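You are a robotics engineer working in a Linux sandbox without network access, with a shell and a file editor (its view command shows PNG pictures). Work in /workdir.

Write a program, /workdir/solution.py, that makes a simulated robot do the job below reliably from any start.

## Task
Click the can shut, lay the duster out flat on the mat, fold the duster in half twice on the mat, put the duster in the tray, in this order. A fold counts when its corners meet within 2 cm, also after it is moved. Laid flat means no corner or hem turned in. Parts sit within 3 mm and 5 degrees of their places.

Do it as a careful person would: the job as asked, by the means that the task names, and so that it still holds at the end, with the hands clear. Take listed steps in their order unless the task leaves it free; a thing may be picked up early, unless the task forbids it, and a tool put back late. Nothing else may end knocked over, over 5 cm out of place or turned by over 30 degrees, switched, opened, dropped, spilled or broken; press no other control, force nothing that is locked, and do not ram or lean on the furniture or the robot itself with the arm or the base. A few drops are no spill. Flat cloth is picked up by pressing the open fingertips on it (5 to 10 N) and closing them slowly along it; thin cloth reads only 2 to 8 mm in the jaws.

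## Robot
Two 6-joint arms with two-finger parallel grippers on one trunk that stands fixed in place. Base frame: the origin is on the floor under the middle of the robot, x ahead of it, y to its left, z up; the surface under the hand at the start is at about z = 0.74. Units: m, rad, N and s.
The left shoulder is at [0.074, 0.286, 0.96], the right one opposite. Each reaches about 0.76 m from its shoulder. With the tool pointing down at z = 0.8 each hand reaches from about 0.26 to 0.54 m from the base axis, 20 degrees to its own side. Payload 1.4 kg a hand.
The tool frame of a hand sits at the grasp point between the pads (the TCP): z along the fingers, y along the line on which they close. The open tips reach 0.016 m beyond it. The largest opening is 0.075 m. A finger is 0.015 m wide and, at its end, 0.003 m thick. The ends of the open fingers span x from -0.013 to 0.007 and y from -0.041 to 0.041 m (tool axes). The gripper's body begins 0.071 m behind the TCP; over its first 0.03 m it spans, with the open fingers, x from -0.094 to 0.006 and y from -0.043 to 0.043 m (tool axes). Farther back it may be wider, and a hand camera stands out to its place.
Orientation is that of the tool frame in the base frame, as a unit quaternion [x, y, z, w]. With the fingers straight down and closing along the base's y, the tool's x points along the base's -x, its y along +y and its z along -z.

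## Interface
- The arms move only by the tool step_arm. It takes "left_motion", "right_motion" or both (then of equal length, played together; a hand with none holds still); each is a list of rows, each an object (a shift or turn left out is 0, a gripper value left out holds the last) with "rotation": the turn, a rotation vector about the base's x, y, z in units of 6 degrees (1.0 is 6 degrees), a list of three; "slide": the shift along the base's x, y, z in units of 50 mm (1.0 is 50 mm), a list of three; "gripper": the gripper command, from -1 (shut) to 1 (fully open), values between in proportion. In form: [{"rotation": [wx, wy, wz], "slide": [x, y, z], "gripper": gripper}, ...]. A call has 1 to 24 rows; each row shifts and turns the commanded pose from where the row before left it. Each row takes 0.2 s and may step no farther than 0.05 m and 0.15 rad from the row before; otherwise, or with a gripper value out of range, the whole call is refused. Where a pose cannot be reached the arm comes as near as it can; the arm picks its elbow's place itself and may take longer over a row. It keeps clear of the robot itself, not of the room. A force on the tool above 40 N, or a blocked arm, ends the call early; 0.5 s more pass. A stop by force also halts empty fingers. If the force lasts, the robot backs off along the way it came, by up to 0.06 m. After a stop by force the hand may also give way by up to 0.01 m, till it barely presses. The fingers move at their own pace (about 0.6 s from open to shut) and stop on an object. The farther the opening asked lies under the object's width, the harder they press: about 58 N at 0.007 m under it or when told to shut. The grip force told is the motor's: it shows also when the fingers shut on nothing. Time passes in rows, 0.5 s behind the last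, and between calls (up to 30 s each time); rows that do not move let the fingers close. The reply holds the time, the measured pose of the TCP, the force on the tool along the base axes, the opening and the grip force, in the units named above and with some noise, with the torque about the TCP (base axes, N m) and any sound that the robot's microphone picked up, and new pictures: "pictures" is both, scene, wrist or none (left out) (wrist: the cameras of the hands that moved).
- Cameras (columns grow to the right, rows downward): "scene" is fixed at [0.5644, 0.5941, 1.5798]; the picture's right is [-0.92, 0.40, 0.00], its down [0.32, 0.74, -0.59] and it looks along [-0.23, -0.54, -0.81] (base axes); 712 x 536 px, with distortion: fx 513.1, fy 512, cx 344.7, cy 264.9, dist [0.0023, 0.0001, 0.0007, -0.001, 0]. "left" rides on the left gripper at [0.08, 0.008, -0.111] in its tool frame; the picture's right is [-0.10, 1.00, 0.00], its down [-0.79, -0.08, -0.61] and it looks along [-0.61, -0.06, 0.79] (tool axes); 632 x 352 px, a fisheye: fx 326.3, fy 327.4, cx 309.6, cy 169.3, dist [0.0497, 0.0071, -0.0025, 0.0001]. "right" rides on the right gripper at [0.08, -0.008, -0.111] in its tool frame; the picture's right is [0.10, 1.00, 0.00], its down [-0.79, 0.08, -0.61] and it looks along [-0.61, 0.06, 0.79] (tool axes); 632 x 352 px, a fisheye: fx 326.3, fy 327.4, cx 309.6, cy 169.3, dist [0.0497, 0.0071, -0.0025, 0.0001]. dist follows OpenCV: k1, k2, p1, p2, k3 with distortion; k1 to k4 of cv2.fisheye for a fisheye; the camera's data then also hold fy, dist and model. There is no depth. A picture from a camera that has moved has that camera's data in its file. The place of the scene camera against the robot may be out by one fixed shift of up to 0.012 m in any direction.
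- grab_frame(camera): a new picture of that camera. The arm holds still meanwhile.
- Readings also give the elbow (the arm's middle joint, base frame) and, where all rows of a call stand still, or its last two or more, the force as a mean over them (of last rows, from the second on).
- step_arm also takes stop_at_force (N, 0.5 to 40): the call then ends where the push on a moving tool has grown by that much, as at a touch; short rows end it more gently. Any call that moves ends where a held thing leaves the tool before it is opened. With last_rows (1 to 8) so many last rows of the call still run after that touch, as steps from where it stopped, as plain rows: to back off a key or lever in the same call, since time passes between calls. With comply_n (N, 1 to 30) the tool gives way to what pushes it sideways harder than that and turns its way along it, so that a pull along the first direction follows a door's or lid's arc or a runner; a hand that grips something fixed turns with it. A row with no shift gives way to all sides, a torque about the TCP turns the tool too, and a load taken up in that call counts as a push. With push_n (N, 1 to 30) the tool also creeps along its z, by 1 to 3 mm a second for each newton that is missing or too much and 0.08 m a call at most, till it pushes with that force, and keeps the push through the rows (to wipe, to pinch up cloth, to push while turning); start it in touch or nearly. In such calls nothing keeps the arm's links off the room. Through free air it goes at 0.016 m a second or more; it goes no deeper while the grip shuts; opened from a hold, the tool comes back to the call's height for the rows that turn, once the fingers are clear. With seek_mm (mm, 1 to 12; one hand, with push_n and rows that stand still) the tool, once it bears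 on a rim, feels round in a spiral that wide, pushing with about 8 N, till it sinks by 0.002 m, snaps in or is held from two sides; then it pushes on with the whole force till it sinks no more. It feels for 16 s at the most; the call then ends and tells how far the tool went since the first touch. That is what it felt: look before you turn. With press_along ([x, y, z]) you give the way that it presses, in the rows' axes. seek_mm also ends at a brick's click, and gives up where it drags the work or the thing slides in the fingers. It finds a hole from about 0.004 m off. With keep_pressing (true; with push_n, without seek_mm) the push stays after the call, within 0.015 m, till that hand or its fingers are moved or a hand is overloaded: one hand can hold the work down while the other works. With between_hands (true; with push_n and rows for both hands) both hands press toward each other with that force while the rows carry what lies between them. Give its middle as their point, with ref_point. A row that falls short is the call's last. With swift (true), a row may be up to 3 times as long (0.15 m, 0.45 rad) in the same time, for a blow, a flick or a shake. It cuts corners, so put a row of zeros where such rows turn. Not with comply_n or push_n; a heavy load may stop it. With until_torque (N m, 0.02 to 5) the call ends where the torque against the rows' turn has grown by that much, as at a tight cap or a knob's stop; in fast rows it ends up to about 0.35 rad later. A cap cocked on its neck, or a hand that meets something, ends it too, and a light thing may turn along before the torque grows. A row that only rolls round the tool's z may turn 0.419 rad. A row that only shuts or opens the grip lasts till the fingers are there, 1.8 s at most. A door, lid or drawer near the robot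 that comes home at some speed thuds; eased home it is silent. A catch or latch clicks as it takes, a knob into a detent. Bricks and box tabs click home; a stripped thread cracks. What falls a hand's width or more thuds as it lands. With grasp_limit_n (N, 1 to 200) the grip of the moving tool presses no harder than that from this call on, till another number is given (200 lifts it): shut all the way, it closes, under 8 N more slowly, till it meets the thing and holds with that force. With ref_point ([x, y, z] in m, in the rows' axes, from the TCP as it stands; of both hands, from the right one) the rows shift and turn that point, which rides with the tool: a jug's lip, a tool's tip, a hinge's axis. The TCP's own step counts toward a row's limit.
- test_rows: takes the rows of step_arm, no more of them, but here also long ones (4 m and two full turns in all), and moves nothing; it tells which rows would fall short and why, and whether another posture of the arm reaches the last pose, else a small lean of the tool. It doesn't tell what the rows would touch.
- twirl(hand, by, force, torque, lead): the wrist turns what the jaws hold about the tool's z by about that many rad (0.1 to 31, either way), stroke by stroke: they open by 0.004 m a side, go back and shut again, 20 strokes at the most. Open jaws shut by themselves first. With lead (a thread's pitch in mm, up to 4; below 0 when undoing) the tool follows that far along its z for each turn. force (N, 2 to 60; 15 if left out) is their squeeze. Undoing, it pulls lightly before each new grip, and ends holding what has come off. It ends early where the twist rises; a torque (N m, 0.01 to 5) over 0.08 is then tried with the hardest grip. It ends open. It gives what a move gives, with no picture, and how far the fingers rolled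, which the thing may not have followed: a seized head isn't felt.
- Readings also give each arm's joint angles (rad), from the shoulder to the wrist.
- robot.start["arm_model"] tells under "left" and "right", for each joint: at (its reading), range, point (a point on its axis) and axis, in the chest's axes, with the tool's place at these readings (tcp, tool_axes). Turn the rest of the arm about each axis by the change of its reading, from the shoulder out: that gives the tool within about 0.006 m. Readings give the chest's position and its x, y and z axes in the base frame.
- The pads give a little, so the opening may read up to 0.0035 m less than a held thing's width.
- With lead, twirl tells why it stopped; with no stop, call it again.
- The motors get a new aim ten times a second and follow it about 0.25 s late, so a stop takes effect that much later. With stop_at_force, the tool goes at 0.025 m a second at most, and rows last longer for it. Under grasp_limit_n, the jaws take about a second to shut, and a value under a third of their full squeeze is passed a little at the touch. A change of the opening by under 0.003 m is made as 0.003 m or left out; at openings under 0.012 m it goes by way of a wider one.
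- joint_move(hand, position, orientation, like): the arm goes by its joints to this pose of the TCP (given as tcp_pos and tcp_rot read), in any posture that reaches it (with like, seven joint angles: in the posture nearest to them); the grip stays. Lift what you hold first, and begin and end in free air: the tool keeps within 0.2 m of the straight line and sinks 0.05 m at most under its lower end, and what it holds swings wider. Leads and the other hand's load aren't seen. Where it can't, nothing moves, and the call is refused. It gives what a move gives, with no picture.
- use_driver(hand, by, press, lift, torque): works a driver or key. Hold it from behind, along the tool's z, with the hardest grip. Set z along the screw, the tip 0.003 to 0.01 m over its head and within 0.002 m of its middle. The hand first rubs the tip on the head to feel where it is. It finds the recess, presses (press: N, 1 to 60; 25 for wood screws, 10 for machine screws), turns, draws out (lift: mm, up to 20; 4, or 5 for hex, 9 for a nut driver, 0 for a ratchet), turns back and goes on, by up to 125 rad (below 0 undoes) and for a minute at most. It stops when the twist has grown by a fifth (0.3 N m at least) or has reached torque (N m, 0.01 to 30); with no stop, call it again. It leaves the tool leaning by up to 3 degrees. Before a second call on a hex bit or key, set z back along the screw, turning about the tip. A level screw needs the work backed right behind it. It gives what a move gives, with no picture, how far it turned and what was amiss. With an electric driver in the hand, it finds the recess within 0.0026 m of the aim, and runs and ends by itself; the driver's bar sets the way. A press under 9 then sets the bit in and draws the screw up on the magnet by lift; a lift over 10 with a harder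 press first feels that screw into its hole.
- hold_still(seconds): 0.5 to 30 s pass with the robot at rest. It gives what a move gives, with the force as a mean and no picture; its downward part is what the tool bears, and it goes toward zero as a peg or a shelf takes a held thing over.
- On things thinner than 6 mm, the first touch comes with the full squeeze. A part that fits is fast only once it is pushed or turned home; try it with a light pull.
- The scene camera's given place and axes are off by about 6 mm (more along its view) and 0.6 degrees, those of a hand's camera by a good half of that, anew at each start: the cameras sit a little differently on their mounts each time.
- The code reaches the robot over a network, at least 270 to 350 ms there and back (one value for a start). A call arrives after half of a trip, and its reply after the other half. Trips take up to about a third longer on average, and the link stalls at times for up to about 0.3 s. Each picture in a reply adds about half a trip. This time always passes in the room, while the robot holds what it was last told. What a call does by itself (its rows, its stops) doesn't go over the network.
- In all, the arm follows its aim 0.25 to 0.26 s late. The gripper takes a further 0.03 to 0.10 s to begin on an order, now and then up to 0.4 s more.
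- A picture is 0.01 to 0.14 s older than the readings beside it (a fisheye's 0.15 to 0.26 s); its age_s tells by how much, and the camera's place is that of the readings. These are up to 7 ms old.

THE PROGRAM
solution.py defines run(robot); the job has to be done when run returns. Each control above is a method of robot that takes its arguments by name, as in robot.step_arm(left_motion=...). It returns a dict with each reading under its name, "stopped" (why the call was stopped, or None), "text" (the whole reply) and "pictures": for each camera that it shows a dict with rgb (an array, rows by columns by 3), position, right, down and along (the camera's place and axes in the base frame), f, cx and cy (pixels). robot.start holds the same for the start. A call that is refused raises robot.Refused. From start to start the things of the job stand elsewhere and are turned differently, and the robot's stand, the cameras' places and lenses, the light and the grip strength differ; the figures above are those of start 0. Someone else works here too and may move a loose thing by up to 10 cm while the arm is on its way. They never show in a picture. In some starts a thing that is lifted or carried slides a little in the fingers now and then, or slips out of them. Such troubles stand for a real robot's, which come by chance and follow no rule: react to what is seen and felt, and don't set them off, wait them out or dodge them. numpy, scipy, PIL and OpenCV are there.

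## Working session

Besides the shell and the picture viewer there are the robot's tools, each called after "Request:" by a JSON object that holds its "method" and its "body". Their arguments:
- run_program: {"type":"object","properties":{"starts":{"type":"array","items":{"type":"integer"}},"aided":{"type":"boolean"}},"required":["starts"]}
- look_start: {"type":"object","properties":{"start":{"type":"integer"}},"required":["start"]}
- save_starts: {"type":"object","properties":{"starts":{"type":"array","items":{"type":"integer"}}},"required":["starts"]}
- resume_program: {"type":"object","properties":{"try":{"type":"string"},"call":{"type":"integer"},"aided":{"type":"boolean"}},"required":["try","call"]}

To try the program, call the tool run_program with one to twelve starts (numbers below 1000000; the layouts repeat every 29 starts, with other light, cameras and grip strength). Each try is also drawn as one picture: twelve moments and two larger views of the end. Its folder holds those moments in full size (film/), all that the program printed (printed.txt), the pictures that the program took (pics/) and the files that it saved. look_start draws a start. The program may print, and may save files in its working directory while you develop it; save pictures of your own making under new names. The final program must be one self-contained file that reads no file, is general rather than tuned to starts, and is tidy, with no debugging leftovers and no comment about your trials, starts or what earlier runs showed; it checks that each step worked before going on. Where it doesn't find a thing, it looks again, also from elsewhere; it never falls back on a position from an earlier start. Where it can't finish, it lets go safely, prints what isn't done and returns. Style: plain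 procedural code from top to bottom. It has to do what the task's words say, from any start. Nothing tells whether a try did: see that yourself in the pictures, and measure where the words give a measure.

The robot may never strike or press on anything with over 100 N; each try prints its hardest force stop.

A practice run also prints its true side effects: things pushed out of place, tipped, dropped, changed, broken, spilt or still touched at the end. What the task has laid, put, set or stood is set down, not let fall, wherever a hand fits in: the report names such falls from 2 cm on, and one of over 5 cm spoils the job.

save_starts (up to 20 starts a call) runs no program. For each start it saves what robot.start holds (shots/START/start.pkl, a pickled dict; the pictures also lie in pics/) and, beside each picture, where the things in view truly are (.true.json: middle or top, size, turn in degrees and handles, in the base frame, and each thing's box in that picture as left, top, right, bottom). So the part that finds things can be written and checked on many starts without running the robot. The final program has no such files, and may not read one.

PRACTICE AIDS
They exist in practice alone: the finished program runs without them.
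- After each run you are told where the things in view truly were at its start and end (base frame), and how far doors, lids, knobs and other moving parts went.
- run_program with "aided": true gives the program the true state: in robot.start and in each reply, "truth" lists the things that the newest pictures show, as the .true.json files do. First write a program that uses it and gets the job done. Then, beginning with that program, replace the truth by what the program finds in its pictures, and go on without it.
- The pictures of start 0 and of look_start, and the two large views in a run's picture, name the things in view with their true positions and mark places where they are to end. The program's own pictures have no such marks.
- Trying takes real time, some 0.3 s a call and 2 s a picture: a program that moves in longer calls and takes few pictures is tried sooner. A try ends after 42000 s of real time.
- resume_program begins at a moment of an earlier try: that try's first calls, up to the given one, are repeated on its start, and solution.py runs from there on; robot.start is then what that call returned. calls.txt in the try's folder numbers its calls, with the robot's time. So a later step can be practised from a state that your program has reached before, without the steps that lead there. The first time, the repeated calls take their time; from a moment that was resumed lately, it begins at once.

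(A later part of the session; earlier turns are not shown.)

View /workdir/tmp/a.png

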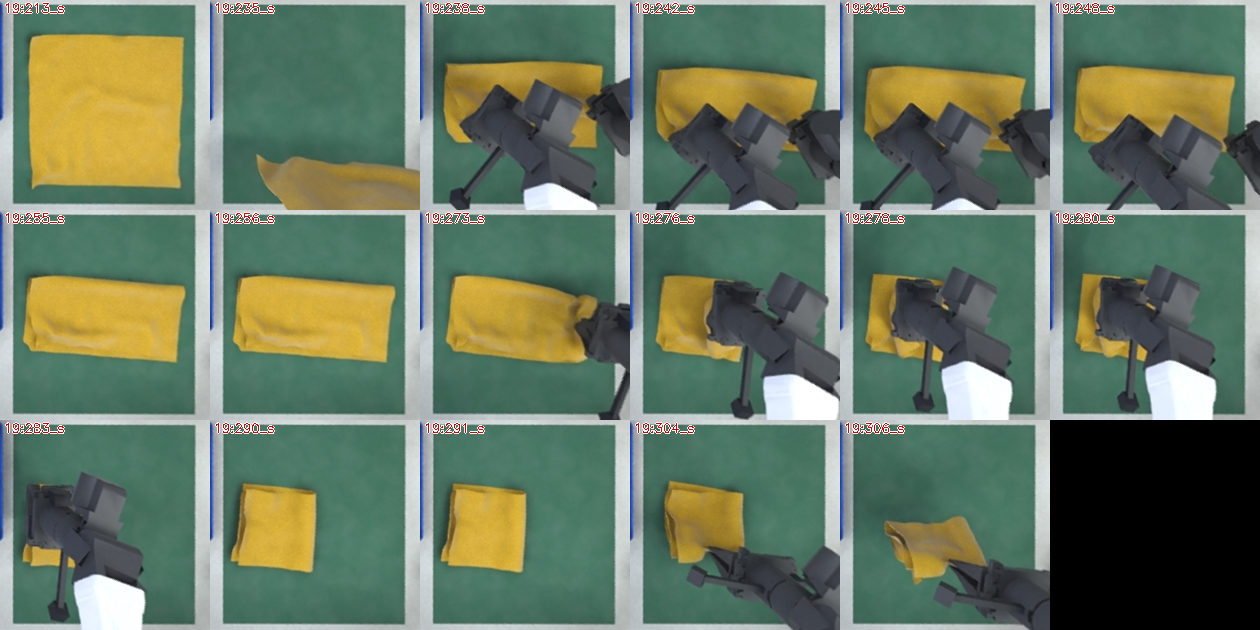

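```bash
cd /workdir/dev; wc -l *.py | tail -50; cat core.py
```

```text
    13 e10.py
    40 e11.py
    29 e12.py
    39 e13.py
    48 e14.py
     8 e15.py
    13 e16.py
     4 e17.py
    15 e18.py
    31 e19.py
    19 e2.py
     8 e20.py
    17 e21.py
    12 e22.py
    33 e23.py
    10 e24.py
     5 e25.py
    20 e26.py
    10 e27.py
     8 e28.py
     8 e29.py
    27 e3.py
    16 e4.py
    21 e5.py
    21 e6.py
    10 e7.py
    28 e8.py
    14 e9.py
   153 fold.py
   172 fold_mid.py
   131 fold_old.py
   171 fold_two.py
    23 laid.py
    11 last.py
    51 off.py
     4 ov.py
    96 see.py
    17 sheet.py
     7 t1.py
     8 t2.py
     5 t3.py
    18 t4.py
     9 t5.py
     8 t6.py
    12 t7.py
    96 things.py
    67 tray.py
    51 vis0.py
     4 x.py
  3001 total
import cv2
import numpy as np
from scipy.optimize import least_squares
from scipy.spatial.transform import Rotation

HANDS = ("left", "right")
SIDE = {"left": 1.0, "right": -1.0}
OTHER = {"left": "right", "right": "left"}
UP = np.array([0.0, 0.0, 1.0])
TABLE = 0.74
OPEN = 0.075
DOWN_TOOL = np.diag([-1.0, 1.0, -1.0])
TIP = np.array([0.003, 0.0, 0.016])
ERROR_TERMS = 24

S = {}


# ---------------------------------------------------------------- geometry

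def unit(v):
    v = np.asarray(v, float)
    return v / (np.linalg.norm(v) + 1e-12)


def length(v):
    return float(np.linalg.norm(v))


def rot(v):
    return cv2.Rodrigues(np.asarray(v, float))[0]


def rotvec(R):
    return Rotation.from_matrix(R).as_rotvec()


def heading(v):
    return float(np.degrees(np.arctan2(v[1], v[0])))


def direction(degrees):
    return np.array([np.cos(np.radians(degrees)), np.sin(np.radians(degrees))])


def wrap(degrees, period=360.0):
    return (degrees + period / 2) % period - period / 2


def above(xy, level):
    return np.array([xy[0], xy[1], TABLE + level])


# ---------------------------------------------------------------- arm model

def tool(yaw, pitch=0.0):
    """Fingers down, turned by yaw and leaning forward by pitch (degrees)."""
    return rot([0, 0, np.radians(yaw)]) @ rot([0, -np.radians(pitch), 0]) @ DOWN_TOOL


def shoulder(hand):
    return np.array([0.06, 0.3 * SIDE[hand], 0.96])


def arm_chain(hand, p, R):
    """Joint points and axes for a TCP pose, and how far it is from the arm's limits."""
    upper, fore = 0.264, 0.2523
    wrist = p - 0.044 * R[:, 0] - 0.1663 * R[:, 2]
    w = wrist - shoulder(hand)
    Z = rot([0, 0, np.arctan2(w[1], w[0])])
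    M = Z.T @ R @ DOWN_TOOL
    pitch, side, roll = np.arctan2(M[0, 2], M[2, 2]), -np.arcsin(np.clip(M[1, 2], -1, 1)), np.arctan2(M[1, 0], M[1, 1])
    x, z = np.hypot(w[0], w[1]) - 0.02 + 0.074 * np.sin(pitch), w[2] + 0.074 * np.cos(pitch)
    span = np.hypot(x, z)
    bend = np.arccos(np.clip((span ** 2 - upper ** 2 - fore ** 2) / (2 * upper * fore), -1, 1))
    lift = np.arctan2(x, z) - np.arctan2(fore * np.sin(bend), upper + fore * np.cos(bend))
    elbow = bend + 0.2402
    room = min((upper + fore - span) * 8, 3.054 - elbow, 1.536 - abs(pitch + np.pi - lift - elbow),
               1.536 - abs(side), 2.059 - abs(roll), lift + 1.2)
    P = Z @ rot([0, pitch, 0])
    top = shoulder(hand) + 0.02 * Z[:, 0]
    points = [shoulder(hand), top, top + upper * Z @ [np.sin(lift), 0, np.cos(lift)], wrist + 0.074 * P[:, 2], wrist, wrist]
    return np.array(points), np.array([UP, Z[:, 1], Z[:, 1], Z[:, 1], P[:, 0], R[:, 2]]), room


def error_basis(hand, p, R):
    """Turn and shift of the tool for each kind of error: joint zeros, mounts, sag and link lengths."""
    points, axes, _ = arm_chain(hand, p, R)
    joint = np.c_[axes, np.cross(axes, p - points)]
    load = np.sum(axes * np.cross(p - 0.04 * R[:, 0] - 0.13 * R[:, 2] - points, -UP), axis=1)
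    eye, none = np.eye(3), np.zeros((3, 3))
    links = np.diff(points[1:5], axis=0)
    return np.vstack([0.03 * joint,
                      0.012 * np.c_[eye, np.cross(eye, p - points[0])][:2], 0.007 * np.c_[none, eye],
                      0.008 * np.c_[R.T, none], 0.005 * np.c_[none, R.T],
                      0.1 * (joint * load[:, None])[1:5],
                      0.003 * np.c_[none, links / np.linalg.norm(links, axis=1, keepdims=True)]]).T


def read_pose(hand, reply=None):
    reply = reply or S["reply"]
    return np.array(reply[hand + "_tcp_pos"], float), Rotation.from_quat(reply[hand + "_tcp_rot"]).as_matrix()


def to_true(hand, p, R):
    """Where the fingertips truly are when the arm reads this pose."""
    e = error_basis(hand, p, R) @ S["error"][hand]
    R = rot(e[:3]) @ R
    return p + e[3:] + R @ (TIP + S["tip"][hand]), R


def to_read(hand, tip, R):
    p, Q = tip - R @ TIP, R
    for _ in range(3):
        e = error_basis(hand, p, Q) @ S["error"][hand]
        p, Q = tip - e[3:] - R @ (TIP + S["tip"][hand]), rot(-e[:3]) @ R
    return p, Q


def pose(hand):
    return to_true(hand, *read_pose(hand))


def aim(hand):
    return to_true(hand, *S["aim"][hand])


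def hand_points(tip, R, width):
    """Points on the fingers, the gripper's body and, last, the camera."""
    fingers = [(x, side * (width / 2 + 0.003 + 0.27 * s), -s) for s in (0, 0.015, 0.03, 0.05, 0.07) for side in (-1, 1)
               for x in (0.004, -0.006 - 0.45 * s, -0.016 - 0.9 * s)]
    body = [(x, y, -s) for x in (0.005, -0.045, -0.097) for y in (-0.05, 0, 0.05) for s in (0.087, 0.13, 0.18)]
    return tip + np.array(fingers + body + [(0.04, 0, -0.135), (0.08, 0, -0.121)]) @ R.T


def clearance(points, posts):
    """The least distance from points to upright posts given by their tops."""
    d = points[:, None] - posts[None]
    d[..., 2] = np.maximum(d[..., 2], 0)
    return float(np.sqrt((d ** 2).sum(2).min())) if len(posts) else 1.0


def margin(hand, tip, R):
    """How easily a pose is reached: below 0 not at all, from 0.2 on freely. The robot's own beam and post count."""
    p, Q = to_read(hand, np.asarray(tip, float), R)
    points = hand_points(p + Q @ TIP, Q, OPEN)
    beam = np.maximum(points[:, 0] - 0.172, points[:, 2] - 0.86).min()
    post = length((points[-1] - shoulder(hand))[:2]) - 0.095
    return min(arm_chain(hand, p, Q)[2], 16 * beam, 16 * post)


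def easiest(hand, tip, turns):
    """The first of these turns that the arm reaches with ease, or else the best."""
    tip, best = np.asarray(tip, float), None
    for R in turns:
        room = min(margin(hand, tip, R), 0.2)
        if best is None or room > best[0]:
            best = room, R
        if room >= 0.2:
            break
    return tip, best[1]


def posed(hand, tip, yaw, lean=0.0, most=35.0):
    """A pose at this point with both fingertips level, leaning as nearly as it can by lean."""
    return easiest(hand, tip, (tool(yaw, pitch) for pitch in sorted(np.arange(-20, most + 0.1, 2.5), key=lambda pitch: abs(pitch - lean))))


def reaching(hand, tip, R):
    """A pose at this point, turned like R but leaning away from the shoulder as far as the arm needs."""
    outward = heading(tip - shoulder(hand))
    return easiest(hand, tip, (tool(outward, tilt) @ tool(outward).T @ R for tilt in np.arange(0, 70, 2.5)))


# ---------------------------------------------------------------- motion

def line(hand, start, goal, step=0.03, rows=None):
    """Poses along a straight way; the wrist rolls the way round that it can."""
    (p0, R0), (p1, R1) = start, goal
    y0, y1 = (heading(p - shoulder(hand)) + wrap(heading(R[:, 1]) - 90 - heading(p - shoulder(hand))) for p, R in (start, goal))
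    L0, L1 = tool(y0).T @ R0, tool(y1).T @ R1
    lean = rotvec(L1 @ L0.T)
    rows = rows or max(1, int(np.ceil(max(length(p1 - p0) / step, np.hypot(length(lean), np.radians(y1 - y0)) / 0.13))))
    return [(p0 + (p1 - p0) * t, tool(y0 + (y1 - y0) * t) @ rot(lean * t) @ L0) for t in np.arange(1, rows + 1) / rows]


def play(paths, widths=None, **options):
    """Send true fingertip poses, one a row (None holds still), with the openings wanted in each row."""
    widths = widths or {}
    count = max(len(path) for path in paths.values())
    for first in range(0, count, 24):
        motions, last = {}, min(count, first + 24)
        for hand, path in paths.items():
            rows = motions[hand + "_motion"] = []
            for k in range(first, last):
                p0, R0 = S["aim"][hand]
                p, R = to_read(hand, *path[k]) if k < len(path) and path[k] is not None else (p0, R0)
                slide, turn = p - p0, rotvec(R @ R0.T)
                slide, turn = slide * min(1, 0.0495 / (length(slide) + 1e-9)), turn * min(1, 0.148 / (length(turn) + 1e-9))
                rows.append({"slide": (slide / 0.05).tolist(), "rotation": (turn / np.radians(6)).tolist()})
                if hand in widths:
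                    width = np.atleast_1d(widths[hand])
                    rows[-1]["gripper"] = float(np.clip(2 * width[min(k, len(width) - 1)] / OPEN - 1, -1, 1))
                S["aim"][hand] = p0 + slide, rot(turn) @ R0
        extra = {k: v for k, v in options.items() if k != "pictures" or last == count}
        S["reply"] = S["robot"].step_arm(**motions, **extra)
        S["heard"] += str(S["reply"].get("heard") or "")
        short = [hand for hand in paths if S["reply"]["stopped"] or hand + " hand out of reach" in S["reply"]["text"]]
        for hand in short:
            S["aim"][hand] = read_pose(hand)
        if short:
            return False
        if "push_n" in options:
            for hand in paths:
                S["aim"][hand][0][2] = read_pose(hand)[0][2] - options["push_n"] / 800
    return True


def move(goals, step=0.04, widths=None, rest=0, **options):
    """Straight lines to the goals, all hands arriving together."""
    starts = {hand: aim(hand) for hand in goals}
    rows = max(len(line(hand, starts[hand], goals[hand], step)) for hand in goals)
    return play({hand: line(hand, starts[hand], goals[hand], rows=rows) + [None] * rest for hand in goals}, widths, **options)


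def shift(hands, offset, step=0.03, **options):
    return move({hand: (aim(hand)[0] + offset, aim(hand)[1]) for hand in hands}, step, **options)


def grip(hands, widths, **options):
    return play({hand: [None] * len(widths) for hand in hands}, {hand: widths for hand in hands}, **options)


def opening(hand):
    return S["reply"][hand + "_opening"]


def height(hand):
    return pose(hand)[0][2] - TABLE


def settle(places, tolerance=0.002, tries=3, loose=0.008):
    """Make up for the joints' friction till the fingertips read at these places."""
    for _ in range(tries):
        off = {hand: places[hand] - pose(hand)[0] for hand in places}
        if not tolerance < max(map(length, off.values())) < 0.03 or any(aim(hand)[0][2] - pose(hand)[0][2] < -0.022 for hand in places):
            break
        move({hand: (aim(hand)[0] + off[hand], aim(hand)[1]) for hand in places}, rest=1)
    return max(length(places[hand] - pose(hand)[0]) for hand in places) < loose


def lower(goals, **options):
    """Come down the last few centimetres onto the goals, straight from above."""
    move({hand: (p + 0.02 * UP, R) for hand, (p, R) in goals.items()}, 0.015, rest=1, **options)
    if not settle({hand: p + 0.018 * UP for hand, (p, R) in goals.items()}, 0.003, 2, loose=0.015):
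        return False
    return shift(goals, -0.016 * UP, 0.006, rest=1) and settle({hand: p for hand, (p, R) in goals.items()})


def travel(goals, level=0.12, widths=None, **options):
    """Go to the goals over the top of everything on the table."""
    paths = {}
    for hand, (p, R) in goals.items():
        here = aim(hand)
        rise, over = (reaching(hand, above(q, level), Q) if q[2] < TABLE + level - 0.01 else (q, Q) for q, Q in (here, (p, R)))
        paths[hand] = line(hand, here, rise, 0.035) + line(hand, rise, over, 0.045) + line(hand, over, (p, R), 0.025) + [None] * 2
    arrived = play(paths, widths, **options)
    for hand, goal in goals.items():
        if length(pose(hand)[0] - aim(hand)[0]) > 0.012 and margin(hand, *goal) > 0.05:
            S["aim"][hand] = read_pose(hand)[0], S["aim"][hand][1]
    return arrived


def shut(hands, rows=3, **options):
    """Close the fingers; true if each hand then holds something."""
    grip(hands, list(np.linspace(max(map(opening, hands)), 0, rows + 1)[1:]), **options)
    for _ in range(3):
        if S["reply"]["stopped"]:
            grip(hands, [0], **options)
    return holding(hands)


def holding(hands):
    return all(0.0003 < opening(hand) < 0.018 for hand in hands)


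# ---------------------------------------------------------------- cameras

def lens(cam):
    return np.array([cam["f"], cam.get("fy", cam["f"])]), np.array([cam["cx"], cam["cy"]]), np.array(cam.get("dist", [0.0] * 5), float)


def rays(cam, pixels):
    """Unit rays through pixels, in the camera's own axes."""
    f, centre, dist = lens(cam)
    m = (np.asarray(pixels, float).reshape(-1, 2) - centre) / f
    if cam.get("model") == "fisheye":
        bent = angle = np.linalg.norm(m, axis=1) + 1e-9
        for _ in range(6):
            angle = bent / np.polyval(np.r_[dist[3::-1], 1], angle ** 2)
        return np.c_[m * (np.sin(angle) / bent)[:, None], np.cos(angle)]
    d = np.c_[cv2.undistortPoints(m[:, None], np.eye(3), dist)[:, 0], np.ones(len(m))] if len(m) else np.zeros((0, 3))
    return d / np.linalg.norm(d, axis=1, keepdims=True)


def pixels_of(cam, d):
    """Pixels of directions given in the camera's own axes."""
    f, centre, dist = lens(cam)
    if cam.get("model") == "fisheye":
        r = np.hypot(d[:, 0], d[:, 1]) + 1e-12
        angle = np.minimum(np.arctan2(r, d[:, 2]), 1.6)
        return d[:, :2] * (angle * np.polyval(np.r_[dist[3::-1], 1], angle ** 2) / r)[:, None] * f + centre
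    x, y = np.clip(d[:, :2] / np.maximum(d[:, 2:], 1e-3), -2, 2).T
    r2 = x * x + y * y
    k = 1 + dist[0] * r2 + dist[1] * r2 ** 2 + dist[4] * r2 ** 3
    return np.c_[x * k + 2 * dist[2] * x * y + dist[3] * (r2 + 2 * x * x),
                 y * k + 2 * dist[3] * x * y + dist[2] * (r2 + 2 * y * y)] * f + centre


def camera_pose(view, e=None):
    """The camera's true place and axes."""
    if e is None:
        e = view["basis"] @ S["error"][view["name"]]
    E = rot(e[:3])
    return view["pivot"] + e[3:] + E @ (view["position"] - view["pivot"]), E @ view["axes"]


def project(view, points):
    place, axes = camera_pose(view)
    return pixels_of(view, (np.asarray(points, float).reshape(-1, 3) - place) @ axes)


def on_plane(view, pixels, level=0.0):
    """Where pixels lie on a level plane at this height over the table."""
    place, axes = camera_pose(view)
    d = rays(view, pixels) @ axes.T
    return place[:2] + d[:, :2] * ((TABLE + level - place[2]) / np.minimum(d[:, 2], -0.02))[:, None]


def sample(image, pixels):
    q = np.asarray(pixels, np.float32)
    flat = q.reshape(len(q), -1, 2)
    return cv2.remap(image, flat, None, cv2.INTER_LINEAR, borderMode=cv2.BORDER_REPLICATE).reshape(q.shape[:-1] + image.shape[2:])


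def make_view(name, reply, picture):
    """A picture with what is needed to place it, in white-balanced log colours."""
    view = dict(picture, name=name, position=np.array(picture["position"], float))
    u, _, vt = np.linalg.svd(np.array([picture["right"], picture["down"], picture["along"]], float).T)
    view["axes"] = u @ vt
    if name == "scene":
        view["pivot"], view["basis"] = view["position"], np.diag([0.01] * 3 + [0.01] * 3)
    else:
        view["pivot"], view["tool"] = read_pose(name, reply)
        view["basis"], view["opening"] = error_basis(name, view["pivot"], view["tool"]), reply[name + "_opening"]
    x = cv2.GaussianBlur(picture["rgb"].astype(np.float32), (0, 0), 0.8) + 4
    top = x.max(2)
    pale = (x.min(2) > 0.75 * top) & (top > np.percentile(top, 60)) & (top < 250)
    if name not in S["white"] and pale.sum() > 2000:
        S["white"][name] = np.median(x[pale], axis=0)
    white = S["white"].get(name, np.ones(3, np.float32))
    view["log"] = np.log(x * (white.mean() / white)).astype(np.float32)
    return view


def colour(log, name):
    r, g, b = log.transpose(2, 0, 1)
    if name == "green":
        return (g - r > 0.3) & (g - b > 0.08)
    if name == "greenish":
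        return (g - r > 0.08) & (g - b > 0.06)
    if name == "blue":
        return (b - r > 0.55) & (b - g > 0.35)
    return (r - b > 0.33) & (r - g > 0.03) & (r - g < 0.6) & (g - b > 0.17)


def overhead(view, centre, half, level, cell):
    """The picture spread on a level plane: the places of the cells, their colours and which of them it covers."""
    steps = np.arange(-half, half, cell)
    grid = np.stack(np.meshgrid(steps, steps, indexing="ij"), -1) + centre[:2]
    pixels = project(view, np.c_[grid.reshape(-1, 2), np.full(len(steps) ** 2, TABLE + level)]).reshape(grid.shape)
    return grid, sample(view["log"], pixels), np.all((pixels > 1) & (pixels < np.array(view["log"].shape[1::-1]) - 2), axis=-1)


def blobs(mask, smallest):
    """The connected parts of a mask, largest first."""
    count, labels, stats, _ = cv2.connectedComponentsWithStats(mask.astype(np.uint8))
    return [labels == i for i in np.argsort(-stats[1:, 4]) + 1 if stats[i, 4] >= smallest]


def tidy(mask, size=3):
    return cv2.morphologyEx(mask.astype(np.uint8), cv2.MORPH_OPEN, np.ones((size, size), np.uint8)) > 0


def outline(mask):
    """Border pixels of a mask, and the outward direction at each."""
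    contours, _ = cv2.findContours(mask.astype(np.uint8), cv2.RETR_LIST, cv2.CHAIN_APPROX_NONE)
    if not contours:
        return np.zeros((0, 2)), np.zeros((0, 2))
    p = np.vstack(contours)[:, 0]
    soft = cv2.GaussianBlur(mask.astype(np.float32), (0, 0), 2.5)
    n = -np.c_[cv2.Sobel(soft, -1, 1, 0)[p[:, 1], p[:, 0]], cv2.Sobel(soft, -1, 0, 1)[p[:, 1], p[:, 0]]]
    inside = (p.min(1) > 5) & (p[:, 0] < mask.shape[1] - 6) & (p[:, 1] < mask.shape[0] - 6)
    return p[inside].astype(float), (n / (np.linalg.norm(n, axis=1, keepdims=True) + 1e-9))[inside]


def table_border(view, mask):
    """Exact pixels of a dark mask's border where the pale table lies behind it."""
    p, n = outline(mask)
    if not len(p):
        return p
    t = np.arange(-3, 5.1, 0.5)
    r, g, b = sample(view["log"], p[:, None] + n[:, None] * t[:, None]).transpose(2, 0, 1)
    good = (np.abs(r - g)[:, -1] < 0.1) & (np.abs(b - g)[:, -1] < 0.12) & (r[:, -1] - r[:, 0] > 0.7)
    v = np.exp(r)
    share = np.clip((v[:, -1:] - v) / (v[:, -1:] - v[:, :1] + 1e-6), 0, 1)
    return (p + n * (t[0] - 0.25 + 0.5 * share.sum(1))[:, None])[good]


# ---------------------------------------------------------------- calibration on the mat's edges

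def mat_corners(mat=None):
    x, y, turn, a, b = S["mat"] if mat is None else mat
    return np.array([[a, b], [-a, b], [-a, -b], [a, -b]]) @ rot([0, 0, turn])[:2, :2].T + [x, y]


def mat_pixels(view):
    parts = blobs(tidy(colour(view["log"], "green"), 5), 600)
    if not parts:
        return np.zeros((0, 2))
    return table_border(view, np.any([m for m in parts if m.sum() > 0.2 * parts[0].sum()], axis=0))


def edge_misfit(view, x, sides=None):
    """Pixel distances from the seen mat edge to the model; x is the camera's error, then the mat."""
    place, axes = camera_pose(view, x[:6])
    d = view["edge"] @ axes.T
    a = np.c_[mat_corners(x[6:]), np.full(4, TABLE)] - place
    b = np.roll(a, -1, axis=0)
    n = np.cross(a, b)
    n /= np.linalg.norm(n, axis=1, keepdims=True)
    off = d @ n.T
    if sides is None:
        a, b = (v / np.linalg.norm(v, axis=1, keepdims=True) for v in (a, b))
        beyond = np.maximum(0, np.maximum(-d @ np.cross(n, a).T, -d @ np.cross(b, n).T))
        sides = np.argmin(np.hypot(off, beyond), axis=1)
    return off[np.arange(len(d)), sides] * view["f"], sides


def calibrate(scales=(3.0, 1.5)):
    """Fit the mat, the scene camera and both arms' errors to all mat edges seen so far."""
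    spans = {"scene": slice(5, 11), "left": slice(11, 11 + ERROR_TERMS), "right": slice(11 + ERROR_TERMS, None)}
    for scale in scales:
        x = np.r_[S["mat"], S["error"]["scene"], S["error"]["left"], S["error"]["right"]]
        prior = np.r_[np.full(5, 1 / 0.03 ** 2), np.ones(len(x) - 5)]
        H, g = np.diag(prior), prior * (x - np.r_[S["mat_seen"], np.zeros(len(x) - 5)])
        for view in S["edges"]:
            local = np.r_[view["basis"] @ S["error"][view["name"]], S["mat"]]
            r, sides = edge_misfit(view, local)
            J = np.array([edge_misfit(view, local + 1e-5 * e, sides)[0] - r for e in np.eye(11)]).T / 1e-5
            A = np.zeros((len(r), len(x)))
            A[:, :5], A[:, spans[view["name"]]] = J[:, 6:], J[:, :6] @ view["basis"]
            w = (2.0 if view["name"] == "scene" else 0.25) / (1 + (r / scale) ** 2)
            H, g = H + A.T @ (A * w[:, None]), g + A.T @ (w * r)
        x -= np.linalg.solve(H, g)
        S["mat"] = x[:5]
        S["error"] = {name: x[span] for name, span in spans.items()}


def remember_edges(view):
    edge = mat_pixels(view)
    if len(edge) >= 40:
        edge = edge[np.linspace(0, len(edge) - 1, 200 if view["name"] == "scene" else 48).astype(int)]
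        S["edges"].append(dict({k: view[k] for k in ("name", "position", "axes", "pivot", "basis", "f")}, edge=rays(view, edge)))


def views(learn=True):
    """The pictures of the last reply; the mat's edges in them refine the calibration."""
    found = {name: make_view(name, S["reply"], picture) for name, picture in S["reply"].get("pictures", {}).items()}
    if learn:
        for name in HANDS:
            if name in found:
                remember_edges(found[name])
        calibrate()
    return found


def look(name="scene"):
    return make_view(name, S["reply"], S["robot"].grab_frame(camera=name)["pictures"][name])


def find_fingertips(hand, shots):
    """How far the fingertips lie from where the hand's camera expects them."""
    view = shots[0]
    bright = np.max([2.5 * np.exp(v["log"].max(2)) - 1.5 * np.exp(v["log"].min(2)) for v in shots], axis=0)

    def expected(offset):
        tips = view["pivot"] + (offset + [[0.0065, -0.0388, 0.0135], [0.0065, 0.0388, 0.0135]]) @ view["tool"].T
        return pixels_of(view, (tips - view["position"]) @ view["axes"])

    seen = []
    for u, v in np.round(expected(np.zeros(3))).astype(int):
        patch = cv2.resize(bright[v - 30:v + 45, u - 30:u + 30], None, fx=4, fy=4, interpolation=cv2.INTER_LINEAR)
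        dark = blobs(patch < 0.6 * np.percentile(patch, 5) + 0.4 * np.percentile(patch, 50), 1000)
        if not dark or dark[0][0].any():
            return np.zeros(3)
        rows, columns = np.nonzero(dark[0])
        seen.append([u - 30.4 + columns[rows < rows.min() + 8].mean() / 4, v - 30.4 + rows.min() / 4])
    fit = least_squares(lambda d: np.r_[(expected(d) - seen).ravel(), d / 0.008], np.zeros(3))
    return fit.x if length(fit.x) < 0.015 else np.zeros(3)


def begin(robot):
    S.clear()
    S.update(robot=robot, reply=robot.start, edges=[], white={}, heard="", tip={hand: np.zeros(3) for hand in HANDS},
             error={"scene": np.zeros(6), "left": np.zeros(ERROR_TERMS), "right": np.zeros(ERROR_TERMS)})
    S["aim"] = {hand: read_pose(hand) for hand in HANDS}


def find_mat(view):
    if len(mat_pixels(view)) < 200:
        return False
    points = on_plane(view, outline(blobs(tidy(colour(view["log"], "green"), 7), 1)[0])[0])
    centre, size, turn = cv2.minAreaRect(points.astype(np.float32))
    if abs(wrap(turn, 180)) > 45:
        size = size[::-1]
    S["mat"] = S["mat_seen"] = np.r_[centre, np.radians(wrap(turn, 90)), np.array(size) / 2]
    remember_edges(view)
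    calibrate((30, 10, 3))
    return True


def parked(hand):
    return np.array([0.22, 0.41 * SIDE[hand], 0.97]), tool(20 * SIDE[hand])


def park(hands=HANDS):
    """Bring the open hands out of the scene camera's way; an arm that is stuck draws back a little first."""
    for _ in range(3):
        if travel({hand: parked(hand) for hand in hands}, widths={hand: OPEN for hand in hands}):
            break
        for hand in hands:
            p, R = pose(hand)
            move({hand: reaching(hand, p + 0.04 * unit(above(shoulder(hand) + [0.25, 0, 0], 0.25) - p), R)})


def survey():
    """Find the mat, then view it with both hands to learn where the arms truly are."""
    park()
    if not find_mat(look()):
        return False
    x, y = S["mat"][:2]
    shots = {hand: [] for hand in HANDS}
    plan = [((-0.20, 0.20, 0.22), 35, 0), ((-0.02, 0.20, 0.13), 75, 10), ((-0.17, 0.13, 0.11), 5, 15), ((-0.10, 0.17, 0.20), 45, 25)]
    for (dx, dy, level), yaw, pitch in plan:
        move({hand: posed(hand, above((max(x + dx, 0.23), y + dy * SIDE[hand]), level), -yaw * SIDE[hand], pitch) for hand in HANDS},
             0.048, rest=2, pictures="wrist")
        for hand, view in views(False).items():
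            shots[hand].append(view)
            remember_edges(view)
    calibrate((40, 20, 10, 5, 3, 1.5, 1.5))
    for hand in HANDS:
        S["tip"][hand] = find_fingertips(hand, shots[hand])
    return True
```

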